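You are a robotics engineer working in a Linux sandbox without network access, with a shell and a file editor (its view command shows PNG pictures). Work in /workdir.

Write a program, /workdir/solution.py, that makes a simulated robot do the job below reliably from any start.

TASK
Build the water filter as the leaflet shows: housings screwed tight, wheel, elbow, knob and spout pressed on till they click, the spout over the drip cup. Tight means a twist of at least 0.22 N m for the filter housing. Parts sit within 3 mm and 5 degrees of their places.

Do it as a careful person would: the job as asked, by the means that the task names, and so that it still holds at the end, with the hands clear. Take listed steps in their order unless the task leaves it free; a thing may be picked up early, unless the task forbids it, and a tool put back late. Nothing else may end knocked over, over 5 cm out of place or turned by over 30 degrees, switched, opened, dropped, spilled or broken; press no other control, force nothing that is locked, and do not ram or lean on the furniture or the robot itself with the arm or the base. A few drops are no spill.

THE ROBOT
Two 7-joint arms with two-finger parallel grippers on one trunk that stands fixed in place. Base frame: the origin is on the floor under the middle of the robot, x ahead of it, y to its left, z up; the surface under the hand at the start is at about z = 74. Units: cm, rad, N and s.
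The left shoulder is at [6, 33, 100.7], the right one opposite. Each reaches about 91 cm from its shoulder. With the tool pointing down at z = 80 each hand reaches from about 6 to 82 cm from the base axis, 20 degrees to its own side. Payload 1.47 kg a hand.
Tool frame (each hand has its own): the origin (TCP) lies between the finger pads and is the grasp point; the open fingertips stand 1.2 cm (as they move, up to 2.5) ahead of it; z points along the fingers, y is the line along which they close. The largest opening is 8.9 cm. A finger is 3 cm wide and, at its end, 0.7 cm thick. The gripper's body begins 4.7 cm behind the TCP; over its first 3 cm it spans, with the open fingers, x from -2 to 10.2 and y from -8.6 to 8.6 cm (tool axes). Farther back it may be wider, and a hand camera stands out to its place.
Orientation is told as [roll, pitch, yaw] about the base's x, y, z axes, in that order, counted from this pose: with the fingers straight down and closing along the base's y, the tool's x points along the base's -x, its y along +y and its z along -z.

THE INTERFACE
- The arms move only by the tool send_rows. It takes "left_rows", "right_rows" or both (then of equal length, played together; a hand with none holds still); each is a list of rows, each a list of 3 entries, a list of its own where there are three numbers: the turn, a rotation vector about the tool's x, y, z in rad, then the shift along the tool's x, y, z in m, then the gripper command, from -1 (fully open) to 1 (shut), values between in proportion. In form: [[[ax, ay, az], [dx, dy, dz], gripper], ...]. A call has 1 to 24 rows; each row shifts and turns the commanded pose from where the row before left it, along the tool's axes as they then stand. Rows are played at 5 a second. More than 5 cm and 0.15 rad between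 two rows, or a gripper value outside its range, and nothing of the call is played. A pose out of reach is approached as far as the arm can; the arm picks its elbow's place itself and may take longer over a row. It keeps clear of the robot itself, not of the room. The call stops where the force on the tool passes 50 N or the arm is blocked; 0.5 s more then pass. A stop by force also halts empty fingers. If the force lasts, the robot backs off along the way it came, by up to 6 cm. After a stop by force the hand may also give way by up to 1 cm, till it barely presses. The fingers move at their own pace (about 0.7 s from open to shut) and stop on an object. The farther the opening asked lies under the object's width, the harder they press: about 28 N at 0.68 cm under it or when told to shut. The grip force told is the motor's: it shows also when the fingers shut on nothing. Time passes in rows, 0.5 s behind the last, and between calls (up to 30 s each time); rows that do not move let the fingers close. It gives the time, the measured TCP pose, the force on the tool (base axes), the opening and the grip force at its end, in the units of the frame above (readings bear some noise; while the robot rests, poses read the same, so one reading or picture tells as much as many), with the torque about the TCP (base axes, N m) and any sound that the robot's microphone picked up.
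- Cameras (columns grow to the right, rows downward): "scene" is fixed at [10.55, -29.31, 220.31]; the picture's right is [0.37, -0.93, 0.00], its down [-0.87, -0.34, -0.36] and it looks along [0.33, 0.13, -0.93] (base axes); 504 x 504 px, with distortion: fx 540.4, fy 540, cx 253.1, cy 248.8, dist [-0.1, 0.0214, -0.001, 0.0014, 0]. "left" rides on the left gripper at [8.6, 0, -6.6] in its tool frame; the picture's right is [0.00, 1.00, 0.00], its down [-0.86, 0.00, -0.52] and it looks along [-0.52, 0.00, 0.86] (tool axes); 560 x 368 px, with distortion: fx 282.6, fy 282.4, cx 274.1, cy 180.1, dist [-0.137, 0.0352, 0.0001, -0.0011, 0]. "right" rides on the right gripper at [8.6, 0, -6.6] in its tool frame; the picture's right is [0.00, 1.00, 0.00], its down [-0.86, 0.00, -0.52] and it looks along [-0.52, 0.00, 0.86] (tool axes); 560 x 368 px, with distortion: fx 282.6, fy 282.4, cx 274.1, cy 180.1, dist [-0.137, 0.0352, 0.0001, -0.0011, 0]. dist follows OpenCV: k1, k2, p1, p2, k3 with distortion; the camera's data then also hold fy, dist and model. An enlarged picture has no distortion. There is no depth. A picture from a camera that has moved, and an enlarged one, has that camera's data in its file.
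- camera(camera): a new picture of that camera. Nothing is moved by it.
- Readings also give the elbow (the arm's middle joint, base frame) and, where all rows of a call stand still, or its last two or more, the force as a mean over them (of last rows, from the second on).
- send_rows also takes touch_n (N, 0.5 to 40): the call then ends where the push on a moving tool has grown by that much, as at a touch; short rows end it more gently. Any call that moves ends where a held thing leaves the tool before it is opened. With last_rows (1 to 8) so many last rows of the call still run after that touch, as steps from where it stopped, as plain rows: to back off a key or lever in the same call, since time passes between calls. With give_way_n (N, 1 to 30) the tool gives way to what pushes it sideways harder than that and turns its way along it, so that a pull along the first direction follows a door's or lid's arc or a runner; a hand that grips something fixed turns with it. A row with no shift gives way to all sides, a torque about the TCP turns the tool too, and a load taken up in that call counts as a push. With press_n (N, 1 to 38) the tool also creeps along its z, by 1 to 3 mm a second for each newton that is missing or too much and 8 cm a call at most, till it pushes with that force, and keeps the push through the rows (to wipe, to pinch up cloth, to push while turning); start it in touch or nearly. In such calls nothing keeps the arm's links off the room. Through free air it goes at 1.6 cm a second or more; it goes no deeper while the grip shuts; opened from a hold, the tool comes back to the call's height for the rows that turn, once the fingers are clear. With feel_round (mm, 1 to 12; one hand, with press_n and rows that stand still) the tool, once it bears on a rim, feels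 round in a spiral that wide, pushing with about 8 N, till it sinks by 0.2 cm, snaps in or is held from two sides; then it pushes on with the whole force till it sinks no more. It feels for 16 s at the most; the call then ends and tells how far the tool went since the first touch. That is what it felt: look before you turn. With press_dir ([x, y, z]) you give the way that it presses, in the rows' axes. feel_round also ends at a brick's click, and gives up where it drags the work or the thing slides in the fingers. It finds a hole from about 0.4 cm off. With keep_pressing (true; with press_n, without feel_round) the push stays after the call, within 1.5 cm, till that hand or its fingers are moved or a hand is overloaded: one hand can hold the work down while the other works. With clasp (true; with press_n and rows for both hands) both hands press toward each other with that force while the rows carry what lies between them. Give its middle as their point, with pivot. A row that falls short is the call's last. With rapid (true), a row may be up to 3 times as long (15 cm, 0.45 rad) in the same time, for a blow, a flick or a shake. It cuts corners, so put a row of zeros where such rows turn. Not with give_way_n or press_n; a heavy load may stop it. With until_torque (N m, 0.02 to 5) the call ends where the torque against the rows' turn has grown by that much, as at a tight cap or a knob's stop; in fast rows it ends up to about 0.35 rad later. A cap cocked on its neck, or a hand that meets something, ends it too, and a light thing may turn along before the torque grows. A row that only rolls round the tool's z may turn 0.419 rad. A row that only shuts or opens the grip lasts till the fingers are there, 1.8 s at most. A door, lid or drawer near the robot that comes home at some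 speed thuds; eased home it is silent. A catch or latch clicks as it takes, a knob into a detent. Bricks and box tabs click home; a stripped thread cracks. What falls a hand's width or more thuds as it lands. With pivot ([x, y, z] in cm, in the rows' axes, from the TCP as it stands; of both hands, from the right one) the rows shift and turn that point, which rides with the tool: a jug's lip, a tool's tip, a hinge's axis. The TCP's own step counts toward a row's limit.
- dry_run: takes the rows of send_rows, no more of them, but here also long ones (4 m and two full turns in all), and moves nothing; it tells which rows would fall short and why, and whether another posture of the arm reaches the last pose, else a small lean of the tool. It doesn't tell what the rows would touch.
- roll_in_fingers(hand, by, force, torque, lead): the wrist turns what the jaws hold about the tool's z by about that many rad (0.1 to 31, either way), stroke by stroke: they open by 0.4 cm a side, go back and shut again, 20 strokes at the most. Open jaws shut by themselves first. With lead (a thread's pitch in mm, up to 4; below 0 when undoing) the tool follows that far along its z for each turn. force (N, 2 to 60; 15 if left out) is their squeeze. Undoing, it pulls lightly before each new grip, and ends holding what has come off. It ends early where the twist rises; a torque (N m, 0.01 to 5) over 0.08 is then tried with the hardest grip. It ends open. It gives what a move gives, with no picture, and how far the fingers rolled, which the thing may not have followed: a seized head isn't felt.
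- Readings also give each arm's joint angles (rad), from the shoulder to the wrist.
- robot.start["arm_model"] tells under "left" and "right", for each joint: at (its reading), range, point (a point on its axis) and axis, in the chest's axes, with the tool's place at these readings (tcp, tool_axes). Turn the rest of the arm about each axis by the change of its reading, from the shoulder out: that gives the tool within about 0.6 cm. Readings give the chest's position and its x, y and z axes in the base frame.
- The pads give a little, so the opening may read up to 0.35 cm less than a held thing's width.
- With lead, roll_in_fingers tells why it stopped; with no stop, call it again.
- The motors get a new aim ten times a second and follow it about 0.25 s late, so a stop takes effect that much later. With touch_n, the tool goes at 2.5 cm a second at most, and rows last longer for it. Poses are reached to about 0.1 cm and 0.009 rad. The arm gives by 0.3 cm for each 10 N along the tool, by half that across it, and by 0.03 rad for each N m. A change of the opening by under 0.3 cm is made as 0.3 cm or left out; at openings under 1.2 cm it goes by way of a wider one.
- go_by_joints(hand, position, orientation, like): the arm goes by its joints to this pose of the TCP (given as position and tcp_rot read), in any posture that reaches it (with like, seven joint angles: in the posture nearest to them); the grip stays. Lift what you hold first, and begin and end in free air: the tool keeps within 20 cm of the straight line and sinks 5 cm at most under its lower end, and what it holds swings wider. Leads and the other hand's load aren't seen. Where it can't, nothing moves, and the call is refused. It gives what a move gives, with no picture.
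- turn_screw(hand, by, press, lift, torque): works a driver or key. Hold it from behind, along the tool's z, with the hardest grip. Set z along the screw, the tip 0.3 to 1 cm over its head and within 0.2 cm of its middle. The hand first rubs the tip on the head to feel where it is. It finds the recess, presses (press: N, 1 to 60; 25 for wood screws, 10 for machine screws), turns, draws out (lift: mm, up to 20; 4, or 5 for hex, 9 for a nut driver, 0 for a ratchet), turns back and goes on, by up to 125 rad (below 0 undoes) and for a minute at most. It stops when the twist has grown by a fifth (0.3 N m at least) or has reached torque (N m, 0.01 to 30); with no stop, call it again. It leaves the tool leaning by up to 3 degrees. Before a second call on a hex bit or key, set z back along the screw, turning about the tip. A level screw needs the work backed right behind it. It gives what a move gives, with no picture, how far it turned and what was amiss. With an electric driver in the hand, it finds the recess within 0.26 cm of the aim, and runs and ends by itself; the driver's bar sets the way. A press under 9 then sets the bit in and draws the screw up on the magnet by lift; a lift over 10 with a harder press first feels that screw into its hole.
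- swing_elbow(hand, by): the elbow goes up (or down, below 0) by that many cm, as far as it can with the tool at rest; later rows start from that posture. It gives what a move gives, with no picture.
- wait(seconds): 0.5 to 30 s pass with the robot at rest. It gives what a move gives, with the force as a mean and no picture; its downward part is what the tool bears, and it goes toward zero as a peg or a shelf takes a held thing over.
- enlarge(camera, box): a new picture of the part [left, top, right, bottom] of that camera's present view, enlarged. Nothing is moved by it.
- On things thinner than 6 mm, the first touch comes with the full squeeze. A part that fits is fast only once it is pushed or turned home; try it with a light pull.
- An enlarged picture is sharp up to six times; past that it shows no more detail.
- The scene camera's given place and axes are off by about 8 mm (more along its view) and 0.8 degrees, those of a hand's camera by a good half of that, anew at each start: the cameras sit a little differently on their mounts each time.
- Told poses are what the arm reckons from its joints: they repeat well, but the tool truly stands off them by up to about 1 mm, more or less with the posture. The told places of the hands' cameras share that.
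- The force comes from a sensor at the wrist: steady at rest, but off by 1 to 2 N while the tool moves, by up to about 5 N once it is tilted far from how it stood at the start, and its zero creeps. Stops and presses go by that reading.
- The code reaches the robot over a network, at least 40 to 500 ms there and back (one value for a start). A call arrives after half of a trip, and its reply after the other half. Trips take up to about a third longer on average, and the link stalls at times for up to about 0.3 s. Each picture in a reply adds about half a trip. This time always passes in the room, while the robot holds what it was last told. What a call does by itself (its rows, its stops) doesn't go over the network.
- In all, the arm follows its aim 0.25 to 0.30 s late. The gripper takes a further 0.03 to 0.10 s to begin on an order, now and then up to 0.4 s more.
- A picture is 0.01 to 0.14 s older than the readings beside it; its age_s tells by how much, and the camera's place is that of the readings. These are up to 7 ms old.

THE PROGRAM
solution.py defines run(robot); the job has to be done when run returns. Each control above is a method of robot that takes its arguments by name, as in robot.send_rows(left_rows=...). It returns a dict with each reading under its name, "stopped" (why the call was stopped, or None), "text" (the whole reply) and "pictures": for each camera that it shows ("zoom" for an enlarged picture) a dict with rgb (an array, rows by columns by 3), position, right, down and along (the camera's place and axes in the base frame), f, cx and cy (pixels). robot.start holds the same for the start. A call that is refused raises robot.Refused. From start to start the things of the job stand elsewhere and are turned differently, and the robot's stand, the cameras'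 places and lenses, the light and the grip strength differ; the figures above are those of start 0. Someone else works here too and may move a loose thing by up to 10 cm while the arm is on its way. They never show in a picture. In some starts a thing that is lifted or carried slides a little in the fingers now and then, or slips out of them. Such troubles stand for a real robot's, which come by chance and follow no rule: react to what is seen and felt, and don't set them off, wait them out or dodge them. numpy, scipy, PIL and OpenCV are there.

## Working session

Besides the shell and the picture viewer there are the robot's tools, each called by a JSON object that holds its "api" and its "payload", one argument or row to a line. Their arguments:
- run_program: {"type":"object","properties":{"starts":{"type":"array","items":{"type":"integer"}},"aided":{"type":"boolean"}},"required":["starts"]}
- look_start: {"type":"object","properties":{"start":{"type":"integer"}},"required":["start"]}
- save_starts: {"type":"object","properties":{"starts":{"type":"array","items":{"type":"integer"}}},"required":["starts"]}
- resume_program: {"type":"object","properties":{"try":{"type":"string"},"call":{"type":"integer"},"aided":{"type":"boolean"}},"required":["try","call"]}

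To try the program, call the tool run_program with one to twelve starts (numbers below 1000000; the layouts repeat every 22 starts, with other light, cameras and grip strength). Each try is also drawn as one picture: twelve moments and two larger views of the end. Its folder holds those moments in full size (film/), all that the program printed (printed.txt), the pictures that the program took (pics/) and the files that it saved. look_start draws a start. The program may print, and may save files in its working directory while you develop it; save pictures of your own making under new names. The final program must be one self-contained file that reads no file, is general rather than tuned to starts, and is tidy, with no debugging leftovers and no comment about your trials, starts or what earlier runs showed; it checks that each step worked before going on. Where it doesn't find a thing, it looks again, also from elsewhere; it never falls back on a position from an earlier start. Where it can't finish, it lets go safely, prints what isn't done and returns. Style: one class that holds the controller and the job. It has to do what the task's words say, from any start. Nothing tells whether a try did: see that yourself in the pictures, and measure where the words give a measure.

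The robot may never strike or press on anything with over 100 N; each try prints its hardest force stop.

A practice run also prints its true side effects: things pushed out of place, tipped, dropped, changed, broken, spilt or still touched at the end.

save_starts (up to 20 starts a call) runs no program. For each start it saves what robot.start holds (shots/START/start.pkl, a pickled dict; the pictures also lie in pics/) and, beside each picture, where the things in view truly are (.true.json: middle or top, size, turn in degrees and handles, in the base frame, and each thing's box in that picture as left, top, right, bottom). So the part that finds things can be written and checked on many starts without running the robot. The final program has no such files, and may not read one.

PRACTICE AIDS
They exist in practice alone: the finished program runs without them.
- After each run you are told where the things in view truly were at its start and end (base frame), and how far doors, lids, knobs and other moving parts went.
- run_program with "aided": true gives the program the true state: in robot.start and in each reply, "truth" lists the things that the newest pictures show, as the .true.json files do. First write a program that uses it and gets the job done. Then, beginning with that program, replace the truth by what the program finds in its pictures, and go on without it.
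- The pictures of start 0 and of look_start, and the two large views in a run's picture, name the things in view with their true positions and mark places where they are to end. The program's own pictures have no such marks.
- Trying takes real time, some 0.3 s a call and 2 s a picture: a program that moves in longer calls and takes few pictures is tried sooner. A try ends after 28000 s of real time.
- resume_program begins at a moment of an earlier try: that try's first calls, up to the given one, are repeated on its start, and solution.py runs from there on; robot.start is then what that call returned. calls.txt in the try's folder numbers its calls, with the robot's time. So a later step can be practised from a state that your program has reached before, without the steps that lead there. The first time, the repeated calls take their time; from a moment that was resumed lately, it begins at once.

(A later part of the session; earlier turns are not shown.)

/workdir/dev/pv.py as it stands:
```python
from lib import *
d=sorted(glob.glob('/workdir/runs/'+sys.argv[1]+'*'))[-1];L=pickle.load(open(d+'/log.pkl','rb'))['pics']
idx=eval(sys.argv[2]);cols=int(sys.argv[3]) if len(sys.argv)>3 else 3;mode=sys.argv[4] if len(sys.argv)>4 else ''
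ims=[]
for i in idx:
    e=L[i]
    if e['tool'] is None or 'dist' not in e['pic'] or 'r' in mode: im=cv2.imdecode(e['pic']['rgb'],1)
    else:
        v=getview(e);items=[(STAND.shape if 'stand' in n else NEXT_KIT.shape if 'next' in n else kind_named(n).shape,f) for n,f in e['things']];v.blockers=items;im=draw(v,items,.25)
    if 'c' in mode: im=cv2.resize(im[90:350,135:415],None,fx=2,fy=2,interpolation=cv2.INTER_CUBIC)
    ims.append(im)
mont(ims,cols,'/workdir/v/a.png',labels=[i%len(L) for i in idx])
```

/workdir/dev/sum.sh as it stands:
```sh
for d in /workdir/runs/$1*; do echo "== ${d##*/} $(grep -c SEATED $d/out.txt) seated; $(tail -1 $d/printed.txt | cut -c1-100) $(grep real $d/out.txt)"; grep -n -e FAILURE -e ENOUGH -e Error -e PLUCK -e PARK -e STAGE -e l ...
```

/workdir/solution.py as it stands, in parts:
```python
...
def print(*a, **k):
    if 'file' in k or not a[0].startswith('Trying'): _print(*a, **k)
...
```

{"api": "run_program", "payload": {
  "starts": [88,89,90,91,92,93,94,95,96,97],
  "aided": true
}}

```text
start 88: the program ran to its end; ended at 1475 s after 671 calls; force stops 0; side effects: none; picture: runs/045_start88/film.png
truly, at the start (base frame, cm): water filter base middle [62.9, -14.2, 76.4], turned -86.0 degrees; sealing ring middle [47.8, 28.2, 75.4], turned 95.0 degrees; sediment cartridge middle [92.6, 25.4, 77.5], turned 107.0 degrees; cartridge cap middle [86.9, -40.4, 75.1], turned -107.0 degrees; sealing ring middle [48.5, 20.7, 75.4], turned 95.0 degrees; carbon cartridge middle [46.1, -0.8, 77.5], turned 16.0 degrees; cartridge cap middle [48.0, -47.4, 75.1], turned -41.0 degrees; sealing ring middle [49.1, 13.3, 75.4], turned 95.0 degrees; mineral cartridge middle [70.4, 26.5, 77.5], turned 25.0 degrees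; cartridge cap middle [56.3, -50.3, 75.1], turned -76.0 degrees; top bar middle [75.4, -13.5, 75.4], turned -90.0 degrees; spout collar middle [47.6, -25.9, 75.0], turned -167.0 degrees; drip cup middle [40.2, -13.4, 75.1], turned 115.0 degrees; drip grid middle [86.0, -51.9, 75.3], turned 15.0 degrees; filter housing middle [65.8, 19.6, 76.7], turned 3.0 degrees; filter housing middle [70.3, 10.4, 76.7], turned 9.0 degrees
truly, at the end (base frame, cm): water filter base middle [62.9, -14.1, 76.4], turned -86.0 degrees; sealing ring middle [67.5, -19.7, 77.0], turned -19.0 degrees; sediment cartridge middle [66.3, -3.0, 80.3], turned 14.0 degrees; cartridge cap middle [67.4, -19.6, 84.1], turned -42.0 degrees; sealing ring middle [66.9, -11.3, 77.0], turned -141.0 degrees; carbon cartridge middle [66.9, -11.3, 80.3], turned 135.0 degrees; sealing ring middle [66.3, -3.1, 77.0], turned 25.0 degrees; mineral cartridge middle [67.4, -19.6, 80.3], turned -106.0 degrees; cartridge cap middle [66.8, -11.3, 84.1], turned -174.0 degrees; top bar middle [66.9, -11.3, 88.1], turned -86.0 degrees; spout collar middle [69.4, -27.2, 77.8], turned 24.0 degrees; drip cup middle [59.0, -28.0, 75.9], turned -132.0 degrees; drip grid middle [59.1, -28.0, 76.5], turned 53.0 degrees; filter housing middle [66.3, -3.0, 82.7], turned 84.0 degrees; filter housing middle [66.8, -11.3, 82.7], turned 103.0 degrees; filter housing middle [67.4, -19.6, 82.7], turned 64.0 degrees
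The water filter is built.

start 89: the program ran to its end; ended at 336 s after 174 calls; force stops 0; side effects: none; picture: runs/045_start89/film.png
truly, at the start (base frame, cm): water filter base middle [61.4, -8.5, 76.4], turned -90.0 degrees; sealing ring middle [56.0, 32.5, 75.4], turned 88.0 degrees; sediment cartridge middle [43.9, 10.4, 77.5], turned 54.0 degrees; cartridge cap middle [46.4, -50.7, 75.1], turned 31.0 degrees; sealing ring middle [55.8, 25.0, 75.4], turned 88.0 degrees; carbon cartridge middle [42.2, -4.8, 77.5], turned 167.0 degrees; cartridge cap middle [38.0, -17.4, 75.1], turned -134.0 degrees; sealing ring middle [55.6, 17.5, 75.4], turned 88.0 degrees; mineral cartridge middle [74.8, 11.0, 77.5], turned -68.0 degrees; cartridge cap middle [46.8, -27.4, 75.1], turned 96.0 degrees; top bar middle [76.3, -4.5, 75.4], turned -89.0 degrees; spout collar middle [74.2, -20.6, 75.0], turned 111.0 degrees; drip cup middle [46.7, -15.2, 75.1], turned -94.0 degrees; drip grid middle [55.9, -42.0, 75.3], turned 74.0 degrees; filter housing middle [46.3, 34.6, 76.7], turned 89.0 degrees; filter housing middle [84.4, 23.4, 76.7], turned 92.0 degrees
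truly, at the end (base frame, cm): water filter base middle [61.4, -8.5, 76.4], turned -90.0 degrees; sealing ring middle [56.6, 25.5, 75.4], turned 88.0 degrees; sediment cartridge middle [43.9, 10.4, 77.5], turned 54.0 degrees; cartridge cap middle [46.4, -50.7, 75.1], turned 31.0 degrees; sealing ring middle [65.5, 2.2, 77.0], turned -65.0 degrees; carbon cartridge middle [42.2, -4.8, 77.5], turned 167.0 degrees; cartridge cap middle [38.0, -17.4, 75.1], turned -134.0 degrees; sealing ring middle [65.5, -5.9, 77.0], turned -136.0 degrees; mineral cartridge middle [74.8, 11.0, 77.5], turned -68.0 degrees; cartridge cap middle [46.8, -27.4, 75.1], turned 96.0 degrees; top bar middle [46.1, 2.1, 75.4], turned 165.0 degrees; spout collar middle [74.2, -20.6, 75.0], turned 111.0 degrees; drip cup middle [46.7, -15.2, 75.1], turned -94.0 degrees; drip grid middle [55.9, -42.0, 75.3], turned 74.0 degrees; filter housing middle [46.3, 34.6, 76.7], turned 89.0 degrees; filter housing middle [84.4, 23.4, 76.7], turned 92.0 degrees
^^^^^^^^^^
  File "solution.py", line 2376, in look_again
    super().look_again(point, suspect)
    ~~~~~~~~~~~~~~~~~~^^^^^^^^^^^^^^^^
  File "solution.py", line 1791, in look_again
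    self.review(self.look_round(views))
                                ^^^^^
NameError: name 'views' is not defined

start 90: the program ran to its end; ended at 543 s after 286 calls; force stops 0; side effects: wf rest is still touched; picture: runs/045_start90/film.png
truly, at the start (base frame, cm): water filter base middle [62.2, -2.8, 76.4], turned -94.0 degrees; sealing ring middle [54.4, 35.5, 75.4], turned 90.0 degrees; sediment cartridge middle [34.9, 24.6, 77.5], turned -12.0 degrees; cartridge cap middle [62.9, -27.4, 75.1], turned -177.0 degrees; sealing ring middle [54.4, 28.0, 75.4], turned 90.0 degrees; carbon cartridge middle [48.5, 10.9, 77.5], turned 78.0 degrees; cartridge cap middle [62.8, -33.3, 75.1], turned 180.0 degrees; sealing ring middle [54.4, 20.5, 75.4], turned 90.0 degrees; mineral cartridge middle [43.9, 36.6, 77.5], turned -96.0 degrees; cartridge cap middle [62.5, -44.4, 75.1], turned -147.0 degrees; top bar middle [75.7, -7.0, 75.4], turned -86.0 degrees; spout collar middle [48.0, -5.6, 75.0], turned 178.0 degrees; drip cup middle [56.0, -35.4, 75.1], turned 94.0 degrees; drip grid middle [41.2, -41.4, 75.3], turned 150.0 degrees; filter housing middle [85.2, 24.1, 76.7], turned 6.0 degrees; filter housing middle [86.6, 37.0, 76.7], turned 155.0 degrees
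truly, at the end (base frame, cm): water filter base middle [62.2, -2.8, 76.4], turned -94.0 degrees; sealing ring middle [66.6, -0.6, 77.0], turned -22.0 degrees; sediment cartridge middle [34.9, 24.6, 77.5], turned -12.0 degrees; cartridge cap middle [62.9, -27.4, 75.1], turned -177.0 degrees; sealing ring middle [38.1, -6.1, 76.1], turned 84.0 degrees; carbon cartridge middle [48.5, 10.9, 77.5], turned 78.0 degrees; cartridge cap middle [62.8, -33.3, 75.1], turned 180.0 degrees; sealing ring middle [67.0, 7.7, 77.0], turned -39.0 degrees; mineral cartridge middle [43.9, 36.6, 77.5], turned -96.0 degrees; top bar middle [45.1, 2.0, 75.4], turned -15.0 degrees; spout collar middle [48.0, -5.6, 75.0], turned 178.0 degrees; drip cup middle [56.0, -35.4, 75.1], turned 94.0 degrees; drip grid middle [41.2, -41.4, 75.3], turned 150.0 degrees; filter housing middle [85.2, 24.1, 76.7], turned 6.0 degrees; filter housing middle [86.6, 37.0, 76.7], turned 155.0 degrees; filter housing middle [67.2, 34.0, 76.7], turned -31.0 degrees

start 91: the program ran to its end; ended at 1485 s after 577 calls; force stops 0; side effects: none; picture: runs/045_start91/film.png
truly, at the start (base frame, cm): water filter base middle [61.4, -3.5, 76.4], turned -90.0 degrees; sealing ring middle [54.4, 35.5, 75.4], turned 90.0 degrees; sediment cartridge middle [83.6, 21.8, 77.5], turned -102.0 degrees; cartridge cap middle [47.4, -4.4, 75.1], turned 124.0 degrees; sealing ring middle [54.4, 28.0, 75.4], turned 90.0 degrees; carbon cartridge middle [37.7, 8.1, 77.5], turned 68.0 degrees; cartridge cap middle [53.1, -26.7, 75.1], turned -171.0 degrees; sealing ring middle [54.4, 20.5, 75.4], turned 90.0 degrees; mineral cartridge middle [61.6, 28.0, 77.5], turned 55.0 degrees; cartridge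 cap middle [37.9, -29.4, 75.1], turned 109.0 degrees; top bar middle [74.6, -8.7, 75.4], turned -98.0 degrees; spout collar middle [47.6, -16.8, 75.0], turned -6.0 degrees; drip cup middle [38.7, -10.9, 75.1], turned 10.0 degrees; drip grid middle [45.7, -42.9, 75.3], turned -75.0 degrees; filter housing middle [72.0, 28.3, 76.7], turned -57.0 degrees; filter housing middle [43.2, 31.3, 76.7], turned -134.0 degrees
truly, at the end (base frame, cm): water filter base middle [61.1, -3.5, 76.4], turned -90.0 degrees; sealing ring middle [65.4, -9.2, 77.0], turned 68.0 degrees; sediment cartridge middle [65.2, 7.4, 80.3], turned 1.0 degrees; sealing ring middle [65.2, 7.4, 77.0], turned -73.0 degrees; carbon cartridge middle [65.3, -0.9, 80.3], turned -23.0 degrees; cartridge cap middle [65.3, -1.0, 84.1], turned 59.0 degrees; sealing ring middle [65.3, -0.9, 77.0], turned -30.0 degrees; mineral cartridge middle [65.4, -9.2, 80.3], turned 97.0 degrees; cartridge cap middle [65.4, -9.2, 84.1], turned -159.0 degrees; top bar middle [65.3, -0.9, 88.1], turned 91.0 degrees; spout collar middle [66.8, -17.0, 77.8], turned 70.0 degrees; drip cup middle [56.4, -17.2, 75.9], turned 11.0 degrees; drip grid middle [56.4, -17.2, 76.5], turned 30.0 degrees; filter housing middle [65.3, -0.9, 82.7], turned -142.0 degrees; filter housing middle [65.3, -9.2, 82.7], turned -177.0 degrees; filter housing middle [65.2, 7.4, 82.7], turned 151.0 degrees
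The water filter is built.

start 92: the program ran to its end; ended at 1350 s after 591 calls; force stops 0; side effects: none; picture: runs/045_start92/film.png
truly, at the start (base frame, cm): water filter base middle [62.6, -3.3, 76.4], turned -90.0 degrees; sealing ring middle [56.6, 37.1, 75.4], turned 112.0 degrees; sediment cartridge middle [48.6, 21.8, 77.5], turned 25.0 degrees; cartridge cap middle [42.9, -22.6, 75.1], turned 18.0 degrees; sealing ring middle [59.4, 30.1, 75.4], turned 112.0 degrees; carbon cartridge middle [42.3, 12.5, 77.5], turned 78.0 degrees; cartridge cap middle [62.6, -32.6, 75.1], turned -172.0 degrees; sealing ring middle [62.1, 23.1, 75.4], turned 112.0 degrees; mineral cartridge middle [73.0, 24.5, 77.5], turned -175.0 degrees; cartridge cap middle [37.8, -42.3, 75.1], turned -89.0 degrees; top bar middle [74.7, -5.8, 75.4], turned -86.0 degrees; spout collar middle [55.7, -42.0, 75.0], turned -35.0 degrees; drip cup middle [55.2, -32.4, 75.1], turned -81.0 degrees; drip grid middle [46.8, -36.2, 75.3], turned -136.0 degrees; filter housing middle [82.9, 23.5, 76.7], turned -5.0 degrees; filter housing middle [78.8, 35.7, 76.7], turned 22.0 degrees
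truly, at the end (base frame, cm): water filter base middle [62.4, -3.3, 76.4], turned -90.0 degrees; sealing ring middle [66.6, -9.2, 77.0], turned 66.0 degrees; sediment cartridge middle [66.5, 7.5, 80.3], turned -94.0 degrees; cartridge cap middle [66.5, 7.5, 84.1], turned -146.0 degrees; sealing ring middle [66.6, 7.5, 77.0], turned -66.0 degrees; carbon cartridge middle [66.6, -0.8, 80.3], turned -28.0 degrees; sealing ring middle [66.5, -0.9, 77.0], turned 22.0 degrees; mineral cartridge middle [66.6, -9.1, 80.3], turned -145.0 degrees; top bar middle [66.6, -0.8, 88.1], turned -90.0 degrees; spout collar middle [68.0, -16.9, 77.8], turned 108.0 degrees; drip cup middle [57.6, -17.0, 75.9], turned 84.0 degrees; drip grid middle [57.6, -17.0, 76.5], turned 179.0 degrees; filter housing middle [66.5, -0.8, 82.7], turned 76.0 degrees; filter housing middle [66.5, 7.5, 82.7], turned 77.0 degrees; filter housing middle [66.5, -9.1, 82.7], turned 166.0 degrees; month wheel middle [66.6, -0.8, 89.6], turned -24.0 degrees
The water filter is built.

start 93: the program ran to its end; ended at 1475 s after 607 calls; force stops 0; side effects: none; picture: runs/045_start93/film.png
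truly, at the start (base frame, cm): water filter base middle [48.1, 0.7, 76.4], turned 176.0 degrees; sealing ring middle [55.5, 31.5, 75.4], turned 90.0 degrees; sediment cartridge middle [41.5, 26.2, 77.5], turned -103.0 degrees; cartridge cap middle [47.4, -17.8, 75.1], turned -156.0 degrees; sealing ring middle [55.5, 24.0, 75.4], turned 90.0 degrees; carbon cartridge middle [46.8, 17.0, 77.5], turned 91.0 degrees; cartridge cap middle [52.0, -32.7, 75.1], turned -168.0 degrees; sealing ring middle [55.5, 16.5, 75.4], turned 90.0 degrees; mineral cartridge middle [62.9, 21.1, 77.5], turned 116.0 degrees; cartridge cap middle [64.0, -21.5, 75.1], turned 43.0 degrees; top bar middle [73.4, -5.8, 75.4], turned -92.0 degrees; spout collar middle [35.4, -34.8, 75.0], turned 66.0 degrees; drip cup middle [85.1, -33.4, 75.1], turned -178.0 degrees; drip grid middle [63.0, -37.2, 75.3], turned -55.0 degrees; filter housing middle [66.7, 33.7, 76.7], turned -96.0 degrees; filter housing middle [89.0, 29.1, 76.7], turned -88.0 degrees
truly, at the end (base frame, cm): water filter base middle [48.0, 0.7, 76.4], turned 176.0 degrees; sealing ring middle [58.4, -4.0, 77.0], turned -139.0 degrees; sealing ring middle [50.3, -3.6, 77.0], turned -125.0 degrees; sealing ring middle [42.0, -3.0, 77.0], turned -106.0 degrees; mineral cartridge middle [42.0, -3.0, 80.3], turned -98.0 degrees; top bar middle [50.3, -3.6, 88.1], turned -4.0 degrees; spout collar middle [34.1, -3.8, 77.8], turned 168.0 degrees; drip cup middle [34.8, 6.5, 75.9], turned 89.0 degrees; drip grid middle [34.8, 6.5, 76.5], turned -179.0 degrees; filter housing middle [50.2, -3.5, 82.7], turned 80.0 degrees; filter housing middle [41.9, -3.0, 82.7], turned -137.0 degrees; filter housing middle [58.5, -4.1,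 82.7], turned 87.0 degrees; month wheel middle [50.3, -3.6, 89.6], turned 84.0 degrees; inlet elbow middle [63.9, -5.2, 78.9], turned 178.0 degrees; filter spout middle [34.3, 1.0, 84.0], turned 177.0 degrees; flow knob middle [32.0, 1.1, 78.3], turned -54.0 degrees
The water filter is built.

start 94: the program ran to its end; ended at 757 s after 368 calls; force stops 0; side effects: none; picture: runs/045_start94/film.png
truly, at the start (base frame, cm): water filter base middle [61.4, -3.5, 76.4], turned -90.0 degrees; sealing ring middle [55.3, 36.2, 75.4], turned 62.0 degrees; sediment cartridge middle [74.0, 20.5, 77.5], turned -141.0 degrees; cartridge cap middle [46.9, -18.7, 75.1], turned -56.0 degrees; sealing ring middle [51.8, 29.6, 75.4], turned 62.0 degrees; carbon cartridge middle [63.0, 31.4, 77.5], turned -159.0 degrees; cartridge cap middle [42.5, -27.4, 75.1], turned 124.0 degrees; sealing ring middle [48.2, 22.9, 75.4], turned 62.0 degrees; mineral cartridge middle [38.0, 35.5, 77.5], turned 40.0 degrees; cartridge cap middle [51.5, -26.9, 75.1], turned -110.0 degrees; top bar middle [73.9, 3.8, 75.4], turned -99.0 degrees; spout collar middle [74.9, -18.0, 75.0], turned 73.0 degrees; drip cup middle [64.1, -35.4, 75.1], turned 90.0 degrees; drip grid middle [79.8, -30.6, 75.3], turned -81.0 degrees; filter housing middle [89.5, 27.2, 76.7], turned -163.0 degrees; filter housing middle [75.3, 31.7, 76.7], turned 36.0 degrees
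truly, at the end (base frame, cm): water filter base middle [61.3, -3.4, 76.4], turned -90.0 degrees; sealing ring middle [65.4, 7.4, 77.0], turned -72.0 degrees; sediment cartridge middle [65.4, 7.4, 80.3], turned 99.0 degrees; cartridge cap middle [65.4, 7.5, 84.1], turned -160.0 degrees; sealing ring middle [65.4, -9.3, 77.0], turned -116.0 degrees; carbon cartridge middle [65.5, -0.9, 80.3], turned 82.0 degrees; cartridge cap middle [65.5, -9.1, 84.1], turned -11.0 degrees; sealing ring middle [65.4, -0.9, 77.0], turned -66.0 degrees; mineral cartridge middle [65.5, -9.2, 80.3], turned 70.0 degrees; cartridge cap middle [65.5, -0.8, 84.1], turned 115.0 degrees; top bar middle [39.0, -13.1, 75.4], turned -105.0 degrees; spout collar middle [74.9, -18.0, 75.0], turned 73.0 degrees; drip cup middle [64.1, -35.4, 75.1], turned 90.0 degrees; drip grid middle [79.8, -30.6, 75.3], turned -81.0 degrees; filter housing middle [89.5, 27.2, 76.7], turned -163.0 degrees; filter housing middle [65.4, 7.4, 82.7], turned 81.0 degrees
^^^^^^^^^^
  File "solution.py", line 2376, in look_again
    super().look_again(point, suspect)
    ~~~~~~~~~~~~~~~~~~^^^^^^^^^^^^^^^^
  File "solution.py", line 1791, in look_again
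    self.review(self.look_round(views))
                                ^^^^^
NameError: name 'views' is not defined

start 95: the program ran to its end; ended at 1360 s after 577 calls; force stops 0; side effects: none; picture: runs/045_start95/film.png
truly, at the start (base frame, cm): water filter base middle [62.1, -4.9, 76.4], turned -92.0 degrees; sealing ring middle [51.4, 39.5, 75.4], turned 89.0 degrees; sediment cartridge middle [91.2, 37.0, 77.5], turned 66.0 degrees; cartridge cap middle [60.0, -27.6, 75.1], turned 77.0 degrees; sealing ring middle [51.2, 32.0, 75.4], turned 89.0 degrees; carbon cartridge middle [76.3, 29.3, 77.5], turned 89.0 degrees; cartridge cap middle [48.0, -45.1, 75.1], turned 84.0 degrees; sealing ring middle [51.0, 24.5, 75.4], turned 89.0 degrees; mineral cartridge middle [69.2, 33.7, 77.5], turned -155.0 degrees; cartridge cap middle [63.1, -44.2, 75.1], turned -46.0 degrees; top bar middle [74.9, -4.8, 75.4], turned -89.0 degrees; spout collar middle [46.5, -13.6, 75.0], turned -136.0 degrees; drip cup middle [55.6, -35.8, 75.1], turned 84.0 degrees; drip grid middle [39.5, -36.4, 75.3], turned 8.0 degrees; filter housing middle [86.3, 26.1, 76.7], turned -141.0 degrees; filter housing middle [39.9, 8.2, 76.7], turned -134.0 degrees
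truly, at the end (base frame, cm): water filter base middle [62.0, -4.9, 76.4], turned -92.0 degrees; sealing ring middle [66.4, 5.8, 77.0], turned -49.0 degrees; sediment cartridge middle [66.5, 5.8, 80.3], turned -21.0 degrees; cartridge cap middle [66.5, 5.8, 84.1], turned -164.0 degrees; sealing ring middle [66.2, -2.5, 77.0], turned 47.0 degrees; carbon cartridge middle [66.2, -2.5, 80.3], turned -2.0 degrees; cartridge cap middle [65.9, -10.9, 84.1], turned -101.0 degrees; sealing ring middle [65.9, -10.7, 77.0], turned 137.0 degrees; mineral cartridge middle [65.9, -10.8, 80.3], turned -102.0 degrees; cartridge cap middle [66.1, -2.5, 84.1], turned -48.0 degrees; top bar middle [66.1, -2.5, 88.1], turned -92.0 degrees; spout collar middle [46.5, -13.6, 75.0], turned -136.0 degrees; filter housing middle [65.9, -10.8, 82.7], turned -147.0 degrees; filter housing middle [66.2, -2.5, 82.7], turned 84.0 degrees; filter housing middle [66.4, 5.8, 82.7], turned -49.0 degrees; inlet elbow middle [80.3, -24.8, 74.9], turned 88.0 degrees
^^^^^^^^^^
  File "solution.py", line 2376, in look_again
    super().look_again(point, suspect)
    ~~~~~~~~~~~~~~~~~~^^^^^^^^^^^^^^^^
  File "solution.py", line 1791, in look_again
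    self.review(self.look_round(views))
                                ^^^^^
NameError: name 'views' is not defined

start 96: the program ran to its end; ended at 1252 s after 537 calls; force stops 0; side effects: none; picture: runs/045_start96/film.png
truly, at the start (base frame, cm): water filter base middle [51.7, 0.5, 76.4], turned -1.0 degrees; sealing ring middle [51.0, 37.9, 75.4], turned 102.0 degrees; sediment cartridge middle [87.4, 35.4, 77.5], turned -33.0 degrees; cartridge cap middle [56.6, -38.4, 75.1], turned 8.0 degrees; sealing ring middle [52.7, 30.5, 75.4], turned 102.0 degrees; carbon cartridge middle [64.1, 20.7, 77.5], turned -116.0 degrees; cartridge cap middle [83.1, -33.7, 75.1], turned 87.0 degrees; sealing ring middle [54.3, 23.2, 75.4], turned 102.0 degrees; mineral cartridge middle [61.6, 14.6, 77.5], turned -112.0 degrees; cartridge cap middle [38.3, -41.9, 75.1], turned -94.0 degrees; top bar middle [73.4, -1.3, 75.4], turned -91.0 degrees; spout collar middle [58.6, -15.3, 75.0], turned 12.0 degrees; drip cup middle [91.2, -31.6, 75.1], turned 79.0 degrees; drip grid middle [46.6, -20.8, 75.3], turned -127.0 degrees; filter housing middle [39.4, 24.9, 76.7], turned 141.0 degrees; filter housing middle [63.1, 35.0, 76.7], turned -111.0 degrees
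truly, at the end (base frame, cm): water filter base middle [51.7, 0.5, 76.4], turned -2.0 degrees; sealing ring middle [57.6, 4.4, 77.0], turned 71.0 degrees; sediment cartridge middle [41.0, 4.9, 80.3], turned 176.0 degrees; cartridge cap middle [41.0, 4.9, 84.1], turned -8.0 degrees; sealing ring middle [41.0, 5.0, 77.0], turned 10.0 degrees; carbon cartridge middle [49.3, 4.7, 80.3], turned -162.0 degrees; cartridge cap middle [49.3, 4.7, 84.1], turned -95.0 degrees; sealing ring middle [49.3, 4.7, 77.0], turned 91.0 degrees; mineral cartridge middle [57.6, 4.5, 80.3], turned -113.0 degrees; cartridge cap middle [57.6, 4.4, 84.1], turned 10.0 degrees; top bar middle [49.4, 4.7, 88.1], turned 179.0 degrees; spout collar middle [65.4, 5.6, 77.8], turned -6.0 degrees; drip cup middle [65.2, -4.7, 75.9], turned 138.0 degrees; drip grid middle [65.3, -4.7, 76.5], turned -113.0 degrees; filter housing middle [41.0, 4.9, 82.7], turned 12.0 degrees; filter housing middle [57.6, 4.5, 82.7], turned 36.0 degrees
The water filter is built.

start 97: the program ran to its end; ended at 1406 s after 605 calls; force stops 0; side effects: none; picture: runs/045_start97/film.png
truly, at the start (base frame, cm): water filter base middle [60.7, -3.5, 76.4], turned -92.0 degrees; sealing ring middle [56.0, 36.4, 75.4], turned 103.0 degrees; sediment cartridge middle [49.0, 31.8, 77.5], turned 105.0 degrees; cartridge cap middle [80.7, -32.6, 75.1], turned -126.0 degrees; sealing ring middle [57.7, 29.1, 75.4], turned 103.0 degrees; carbon cartridge middle [41.9, 6.4, 77.5], turned 17.0 degrees; cartridge cap middle [55.5, -26.7, 75.1], turned 142.0 degrees; sealing ring middle [59.3, 21.8, 75.4], turned 103.0 degrees; mineral cartridge middle [46.5, 16.0, 77.5], turned -50.0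 degrees; cartridge cap middle [60.7, -35.4, 75.1], turned 100.0 degrees; top bar middle [75.8, -5.2, 75.4], turned -92.0 degrees; spout collar middle [44.3, -3.5, 75.0], turned -20.0 degrees; drip cup middle [33.6, -22.0, 75.1], turned -12.0 degrees; drip grid middle [42.8, -35.8, 75.3], turned 92.0 degrees; filter housing middle [69.8, 24.6, 76.7], turned -133.0 degrees; filter housing middle [74.6, 36.7, 76.7], turned 159.0 degrees
truly, at the end (base frame, cm): water filter base middle [60.6, -3.5, 76.4], turned -92.0 degrees; sealing ring middle [64.5, -9.5, 77.0], turned 70.0 degrees; sediment cartridge middle [65.1, 7.2, 80.3], turned -17.0 degrees; sealing ring middle [64.8, -1.1, 77.0], turned -104.0 degrees; sealing ring middle [65.1, 7.2, 77.0], turned -80.0 degrees; cartridge cap middle [65.2, 7.2, 84.1], turned 104.0 degrees; top bar middle [64.8, -1.1, 88.1], turned -92.0 degrees; spout collar middle [65.6, -17.4, 77.8], turned 37.0 degrees; drip cup middle [55.3, -16.9, 75.9], turned 65.0 degrees; drip grid middle [55.2, -17.0, 76.5], turned 45.0 degrees; filter housing middle [65.1, 7.1, 82.7], turned 62.0 degrees; filter housing middle [64.8, -1.2, 82.7], turned 179.0 degrees; filter housing middle [64.5, -9.5, 82.7], turned 123.0 degrees; month wheel middle [64.8, -1.1, 89.6], turned 174.0 degrees; inlet elbow middle [66.1, 12.5, 78.9], turned -92.0 degrees; filter spout middle [60.7, -17.3, 84.0], turned -90.0 degrees
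The water filter is built.
```

```bash
cd /workdir; sh dev/sum.sh 045
```

```text
== 045_start88 20 seated; The water filter is built.     real 942 s, cpu 99 s, sim 1475 s
87:    STAGE top bar 2.5 [39.    4.   74.25]
219:    height of ring 6.4/0.3/0.00/0.52
231:    STAGE sealing ring 0.2 [51.   -9.   74.25]
358:    FAILURE the left arm was stopped on its way
409:REFUSED go_by_joints go_by_joints was refused (it found no way there; nothing moved)
493:    FAILURE the cartridge cap did not come up
780:    FAILURE the filter housing did not come up
1173:    STAGE drip grid 2.8 [44.    0.   74.25]
== 045_start89 2 seated;      real 272 s, cpu 63 s, sim 335 s
93:    STAGE top bar 2.5 [46.    2.   74.25]
132:    FAILURE the sealing ring did not come up
226:    FAILURE the left arm was stopped on its way
298:    STAGE sealing ring 1.6 [41.   19.   74.25]
308:    FAILURE the fingers did not close on the sealing ring
388:NameError: name 'views' is not defined
== 045_start90 2 seated;      real 362 s, cpu 68 s, sim 543 s
91:    STAGE top bar 2.4 [45.    2.   74.25]
173:    height of ring 6.2/0.3/0.00/0.43
226:    PLUCK sealing ring 7.4
247:    FAILURE something is in the way of the sealing ring
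283:    FAILURE the fingers met something on their way to the sealing ring
339:    FAILURE the fingers met something on their way to the sealing ring
397:    FAILURE the fingers met something on their way to the sealing ring
455:    FAILURE the fingers met something on their way to the sealing ring
511:    FAILURE the fingers met something on their way to the sealing ring
562:    FAILURE the fingers met something on their way to the sealing ring
623:    FAILURE the fingers met something on their way to the sealing ring
624:    ENOUGH
== 045_start91 20 seated; The water filter is built.     real 942 s, cpu 76 s, sim 1485 s
86:    STAGE top bar 1.1 [45.    4.   74.25]
989:    STAGE drip grid 2.0 [44.   -0.   74.25]
1058:    PARK 0.4 10
== 045_start92 20 seated; The water filter is built.     real 889 s, cpu 83 s, sim 1350 s
80:    STAGE top bar 2.3 [54.    3.   74.25]
245:    height of ring 6.2/0.3/0.00/0.54
271:    height of ring 6.2/0.3/0.00/0.40
789:    PARK 10.0 10
811:    STAGE elbow 19.5 [46.23 -0.61 75.14]
== 045_start93 20 seated; The water filter is built.     real 946 s, cpu 114 s, sim 1475 s
718:    PLUCK elbow 10.8
790:    FAILURE the elbow is not where it should be
855:    STAGE elbow 15.0 [42.69  8.99 75.15]
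== 045_start94 10 seated;      real 497 s, cpu 75 s, sim 757 s
89:    STAGE top bar 1.1 [ 39.   -13.    74.25]
203:    PLUCK sealing ring 7.4
286:    height of ring 6.2/0.3/0.00/0.55
610:    FAILURE the fingers did not close on the filter housing
663:    FAILURE the base is not where it should be
759:NameError: name 'views' is not defined
== 045_start95 14 seated;      real 845 s, cpu 109 s, sim 1360 s
81:    STAGE top bar 2.5 [44.   -1.   74.25]
157:    height of ring 6.6/2.2/0.21/0.44
222:    FAILURE the sealing ring cannot be brought to its place
263:    FAILURE the sealing ring cannot be brought to its place
350:    height of ring 6.2/0.3/0.00/1.17
376:    height of ring 6.2/0.3/0.00/0.51
441:    FAILURE the carbon cartridge did not come up
532:    FAILURE the mineral cartridge did not come up
593:    FAILURE the left arm was stopped on its way
637:REFUSED go_by_joints go_by_joints was refused (it found no way there; nothing moved)
1055:    PARK 5.8 9
1087:    FAILURE the right arm was stopped on its way
1146:NameError: name 'views' is not defined
== 045_start96 20 seated; The water filter is built.     real 794 s, cpu 68 s, sim 1252 s
144:    height of ring 6.2/0.3/0.00/0.47
544:REFUSED go_by_joints go_by_joints was refused (it found no way there; nothing moved)
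602:REFUSED go_by_joints go_by_joints was refused (it found no way there; nothing moved)
745:REFUSED go_by_joints go_by_joints was refused (it found no way there; nothing moved)
902:    PARK 16.7 11
== 045_start97 20 seated; The water filter is built.     real 917 s, cpu 95 s, sim 1406 s
140:    height of ring 6.4/2.2/0.10/0.52
210:    height of ring 6.4/0.3/0.00/0.54
435:    FAILURE the right arm was stopped on its way
640:REFUSED go_by_joints go_by_joints was refused (it found no way there; nothing moved)
691:    STAGE filter housing 10.2 [38.43  3.36 77.  ]
703:    FAILURE the filter housing did not come up
890:REFUSED go_by_joints go_by_joints was refused (it found no way there; nothing moved)
1126:    PARK 5.6 10
```

```bash
cd /workdir; python -m pyflakes solution.py 2>&1 | head -3; cat > dev/names.py <<'E'
import symtable,builtins,sys
src=open(sys.argv[1]).read();top=symtable.symtable(src,'s','exec')
known={s.get_name() for s in top.get_symbols() if s.is_assigned() or s.is_imported() or s.is_namespace()}|set(dir(builtins))
used=set()
def walk(t):
    for s in t.get_symbols():
        if s.is_referenced() and (s.is_global() or t is top):
            used.add(s.get_name())
            if s.get_name() not in known: print('UNDEFINED',t.get_name(),s.get_name())
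        if t.get_type()=='function' and s.is_local() and s.is_assigned() and not s.is_referenced() and s.get_name()!='_' and not any(s.get_name() in c.get_identifiers() for c in t.get_children()): print('unused local',t.get_name(),s.get_name())
    for c in t.get_children(): walk(c)
walk(top);print('unused globals',sorted(known-set(dir(builtins))-used))
import re
meths=set(re.findall(r'    def (\w+)\(self',src));attrs=set(re.findall(r'self\.(\w+)',src))
print('unused methods',[m for m in meths if m not in attrs]);print('attrs',sorted(attrs-meths))
E
cat src/[a-h]_*.py > /tmp/all.py; python dev/names.py /tmp/all.py; cat > dev/c.sh <<'E'
sed -n "$2p" /workdir/runs/$1/out.txt | grep -v -e route -e "^    load" -e "^    refit" -e swings | sed -e 's/ M \[[^]]*\]//' -e "s/{'touch_n': \([0-9]*\)}/t\1/" -e 's/  */ /g' | cut -c1-${3:-150}
E
sh dev/c.sh 045_start90 140,290
```

```text
python3.13: No module named pyflakes
unused local fingers tip
unused local fingers pad
unused local searched pixels
unused local settled shifts
unused local scores_of fields
unused local ways_out inward
unused local best_move hand
unused local free_places room
unused local free_places roomy
unused local call loosened
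unused local send grip
unused local refit shape
unused local refit freedoms
unused local verify points
UNDEFINED look_again views
unused local roomy_opening relief
unused local put_away relief
unused globals ['run']
unused methods ['__init__', 'work']
attrs ['arms', 'base', 'fast', 'filled', 'ground', 'hand', 'lenses', 'load', 'openings', 'perches', 'robot', 'room', 'state', 'suspect', 'things']
 off [ 0.09 -0.02 -0.6 ]
78 send l t8 p [69.46 7.52 81.6 ] F [-0.4 0.1 -0.1] g 1.01 28.3 
79 send l t5 p [69.39 7.6 81. ] F [-0.3 0.1 -0.1] g 1.01 28.1 
 height [0. 0.05 0.02]
80 send l t5 p [69.31 7.52 80.96] F [-0.1 0.1 -0.2] g 1.01 28.0 
81 send l t5 p [69.44 7.57 80.93] F [-0.1 0.3 -0.3] g 1.01 27.9 
82 send l t5 p [69.43 7.55 80.91] F [-0.3 0.1 -0.2] g 1.01 28.7 
83 send l p [69.43 7.55 80.91] F [-0.2 0.1 -0.1] g 1.48 0.1 
84 send l t6 p [69.37 7.61 87.93] F [-0.4 0.4 -0.2] g 1.48 0.0 
85 pic 24 left
86 go_b l p [66.8 7.94 90.13] F [-0.2 0. 0.2] g 1.48 0.0 
87 pic 25 left
 PLACED sealing ring [-10.79 0.59 3.54] tilt 13.9 yaw -119.9 0.93
 TRUE [-10.82 0.61 3.8 ] z [3. 4.6] tilt 11 yaw 57.0
88 send l p [66.81 7.94 90.14] F [-0.3 0. 0.2] g 6.24 0.0 
89 go_b l p [67.87 7.09 86.43] F [ 0. -0.1 0.1] g 6.24 0.1 
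90 pic 26 left
91 send l t8 p [68.04 7.21 82.24] F [-0.3 -0.4 -0.2] g 6.24 0.1 
92 send l t4 p [67.97 7.19 79.49] F [ 0.1 -0.2 0.7] g 6.24 0.1 
93 send l p [67.94 7.16 79.41] F [ 0. -0.2 0. ] g 5.52 0.0 
94 send l p [67.95 7.15 79.51] F [-0.3 -0.1 0. ] g 6.24 0.0 
95 send l t8 p [68.04 7.51 82.37] F [-0.2 -0.4 -0.1] g 6.24 0.1 
96 send l p [68.04 7.49 82.38] F [ 0. -0.3 0. ] g 4.84 0.1 
97 send l t2 p [68.16 7.43 81.08] F [ 0.2 -0.3 0.6] g 4.84 0.0 
98 send l {'press_n': 4} p [67.95 7.06 79.84] F [-0.2 1.6 4.2] g 4.87 1.1 
 height of ring 6.2/0.3/0.00/0.43
99 send l t20 p [67.77 6.95 86.54] F [ 0. -0.3 0.2] g 4.84 0.0 
100 pic 27 left
101 go_b l p [66.05 11.3 89.58] F [-0.4 0.1 -0.1] g 4.84 0.0 
102 pic 28 left
 PLACED sealing ring [-10.81 0.58 2.69] tilt 0.7 yaw -0.0 0.53
 TRUE [-10.81 0.51 3. ] z [2.8 3.3] tilt 0 yaw 55.0
 SEATED sealing ring
103 send r p [ 30.99 -35.59 101.65] F [-0.3 0.1 -0.3] g 8.88 0.1 
 CHECKPOINT sealing ring call 103 t 206.3 /workdir/ck/66_11_90_31_-36_102_206.gz
 TAKE sealing ring left cost 0.1 lean 0 w 0.98 [54.55 35.11 75.2 ]
104 send l p [66.04 11.3 89.57] F [-0.5 0.2 -0.1] g 3.44 0.0 
105 go_b l p [53. 36.63 84.79] F [-0.1 0. 0. ] g 3.44 0.0 
106 pic 29 left
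107 send l t12 p [52.88 36.63 81.3 ] F [-0.2 0.4 0.1] g 3.44 0.2 
108 send l t6 p [52.97 36.59 77.7 ] F [-0.2 0.1 0. ] g 3.44 0.0 
109 send l p [52.98 36.6 77.7 ] F [-0.3 0.2 0.2] g 0.95 27.5 
110 send l t15 p [52.96 36.49 84.72] F [-0.2 0.2 -0.1] g 0.95 28.6 
111 go_b l p [66.82 20.47 85.98] F [-0.1 0.4 0.1] g 0.95 27.9 
112 go_b l p [68.67 0.36 83.87] F [-0.1 0.1 0.1] g 0.95 28.4 
113 pic 30 left
 off [-0.09 0.08 -2.87]
114 send l t8 p [68.45 0.4 81.73] F [0. 0. 0.2] g 0.95 27.6 
115 pic 31 left
 off [ 0.08 0.03 -0.7 ]
116 send l t8 p [68.62 0.39 81.61] F [-0.1 0.2 0.1] g 0.95 27.9 
117 send l t5 p [68.56 0.44 80.94] F [-0.1 0.4 0.2] g 0.95 28.1 
 height [ 0.03 0.01 -0.09]
118 send l p [68.56 0.44 80.97] F [-0.2 0.4 0.3] g 1.48 0.1 
119 send l t6 p [68.48 0.35 87.96] F [-0.3 0.1 0.1] g 1.48 0.0 
120 pic 32 left
121 go_b l p [64.8 -3.95 89.65] F [ 0.2 -0.8 0.1] g 1.48 0.1 
122 pic 33 left
 PLACED sealing ring [-2.48 0.69 2.79] tilt 4.9 yaw 29.4 0.56
 TRUE [-2.5 0.69 3. ] z [2.8 3.3] tilt 0 yaw 72.0
 SEATED sealing ring
123 send r p [ 30.99 -35.59 101.65] F [ 0.4 0. -0.3] g 8.88 0.1 
 CHECKPOINT sealing ring call 123 t 242.9 /workdir/ck/65_-4_90_31_-36_102_243.gz
 PLUCK sealing ring 7.4
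 TAKE sealing ring left cost 7.4 lean 0 w 5.6 [54.09 28.48 74. ]
124 send l p [64.81 -3.92 89.62] F [ 0.4 -0.5 0.2] g 8.01 0.1 
125 go_b l p [54.08 28.5 83.42] F [-0.1 0.2 0.2] g 8.01 0.1 
126 pic 34 left
127 send l t12 p [54.58 28.31 79.83] F [0.2 0.2 0.4] g 8.01 0.1 
128 send l t6 p [54.46 28.32 76.37] F [-0.2 0.2 0.2] g 8.01 0.0 
129 send l p [54.54 28.33 76.42] F [-0.6 0. 3.2] g 3.61 27.7 
130 send l t15 p [54.5 28.39 83.34] F [-0.2 0.1 -0.4] g 3.61 27.7 
131 go_b l p [38.07 -4.95 93.62] F [-0.2 0.4 -0.7] g 3.61 28.3 
132 go_b l p [37.99 -5.05 79.67] F [-0.2 0. -0.8] g 3.61 27.3 
133 pic 35 left
134 send l t8 p [37.97 -5.28 77.09] F [0.4 0.6 3.5] g 3.61 27.8 
135 send l t5 p [37.97 -5.28 77.1 ] F [ 0. -0.2 1.2] g 3.61 27.7 stopped in row 3 (left hand): TOUCH
 height [ 0.03 -0.03 0.99]
 FAILURE something is in the way of the sealing ring
136 send l t15 p [37.96 -5.17 81.12] F [-0.2 0. -0.6] g 3.61 27.6 
137 send l t5 p [37.99 -5.22 77.1 ] F [-0.2 0.6 1. ] g 3.61 27.7 stopped in row 11 (left hand): TOUCH
138 send l p [37.93 -5.15 77.09] F [0. 0.2 0.1] g 4.17 0.6 
139 send l t6 p [38. -5.22 84.08] F [-0.2 0.2 0. ] g 4.12 0.0 
140 send l t15 p [38.1 -5.22 91.09] F [ 0. 0.1 -0.1] g 4.12 0.0 
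141 go_b l p [37.95 -8. 98.74] F [-0.2 0.1 0.1] g 4.12 0.1 
142 pic 36 left
143 go_b l p [39.87 -3.4 98.77] F [ 0. -0.1 0.1] g 4.12 0.0 
144 pic 37 left
145 go_b l p [35.26 -5.3 98.75] F [-0.1 0.4 0. ] g 4.12 0.1 
146 pic 38 left
 TAKE sealing ring left cost 0.1 lean 0 w 0.98 [37.93 -5.65 74.99]
147 send l p [35.27 -5.29 98.75] F [-0.1 0.4 -0.1] g 3.39 0.1 
148 go_b l p [39.56 -7.27 84.61] F [-0.3 0.2 0.2] g 3.39 0.1 
149 pic 39 left
150 send l t12 p [39.08 -7.63 81.02] F [0. 0. 0.] g 3.39 0.0 
151 send l t6 p [39.16 -7.7 78.32] F [-0.7 0.3 1.2] g 3.44 0.6 stopped in row 6 (left hand): TOUCH
 FAILURE the fingers met something on their way to the sealing ring
152 send l t15 p [39.15 -7.67 85.32] F [0. 0.2 0. ] g 3.39 0.1 
153 go_b l p [37.21 -6.35 88.24] F [0.1 0.3 0.1] g 3.39 0.0 
154 pic 40 left
155 go_b l p [33.94 -7.08 87.75] F [ 0.3 -0.5 0.1] g 3.39 0.1 
156 pic 41 left
```

```bash
cd /workdir; grep -n "found sealing\|FALLEN" runs/045_start90/out.txt | head -5 | cut -c1-250; grep -n "found sealing" runs/045_start{94,95,88,89}/out.txt | head -12| cut -c1-250; cd dev; python pv.py 045_start90 "[34,35,37,39]" 2
```

```text
49:    found sealing ring (54.5 20.4 75.2) up 1.0 s 0.84 (54.1 28.5 74.0) up 1.0 s 0.81 (54.5 35.1 75.2) up 1.0 s 0.81
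291:    FALLEN sealing ring [37.78 -6.14 75.4 ] tilt 0.0 0.86 flat True reach 3
347:    FALLEN sealing ring [37.8  -6.12 75.4 ] tilt 0.0 0.86 flat True reach 3
405:    FALLEN sealing ring [37.82 -6.12 75.4 ] tilt 0.0 0.86 flat True reach 3
463:    FALLEN sealing ring [37.89 -6.16 75.4 ] tilt 0.0 0.86 flat True reach 3
runs/045_start94/out.txt:49:    found sealing ring (55.2 35.8 75.2) up 1.0 s 0.85 (51.2 30.2 74.0) up 1.0 s 0.82 (48.1 22.8 75.2) up 1.0 s 0.80
runs/045_start95/out.txt:49:    found sealing ring (51.2 39.4 75.2) up 1.0 s 0.84 (51.2 31.6 75.2) up 1.0 s 0.82 (51.0 24.5 75.2) up 1.0 s 0.82
runs/045_start95/out.txt:244:    found sealing ring (49.5 10.8 74.0) up 1.0 s 0.81
runs/045_start88/out.txt:55:    found sealing ring (49.1 13.3 75.2) up 1.0 s 0.80 (47.8 27.9 75.2) up 1.0 s 0.78 (48.5 20.4 75.2) up 1.0 s 0.76
runs/045_start89/out.txt:54:    found sealing ring (55.5 17.5 75.2) up 1.0 s 0.84 (55.7 25.0 75.2) up 1.0 s 0.82 (55.9 32.1 75.2) up 1.0 s 0.79
runs/045_start89/out.txt:161:    found sealing ring (55.5 17.1 75.2) up 1.0 s 0.80
runs/045_start89/out.txt:249:    found sealing ring (58.3 25.1 75.2) up 1.0 s 0.63
runs/045_start89/out.txt:351:    found sealing ring (56.3 25.3 75.2) up 1.0 s 0.81
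```

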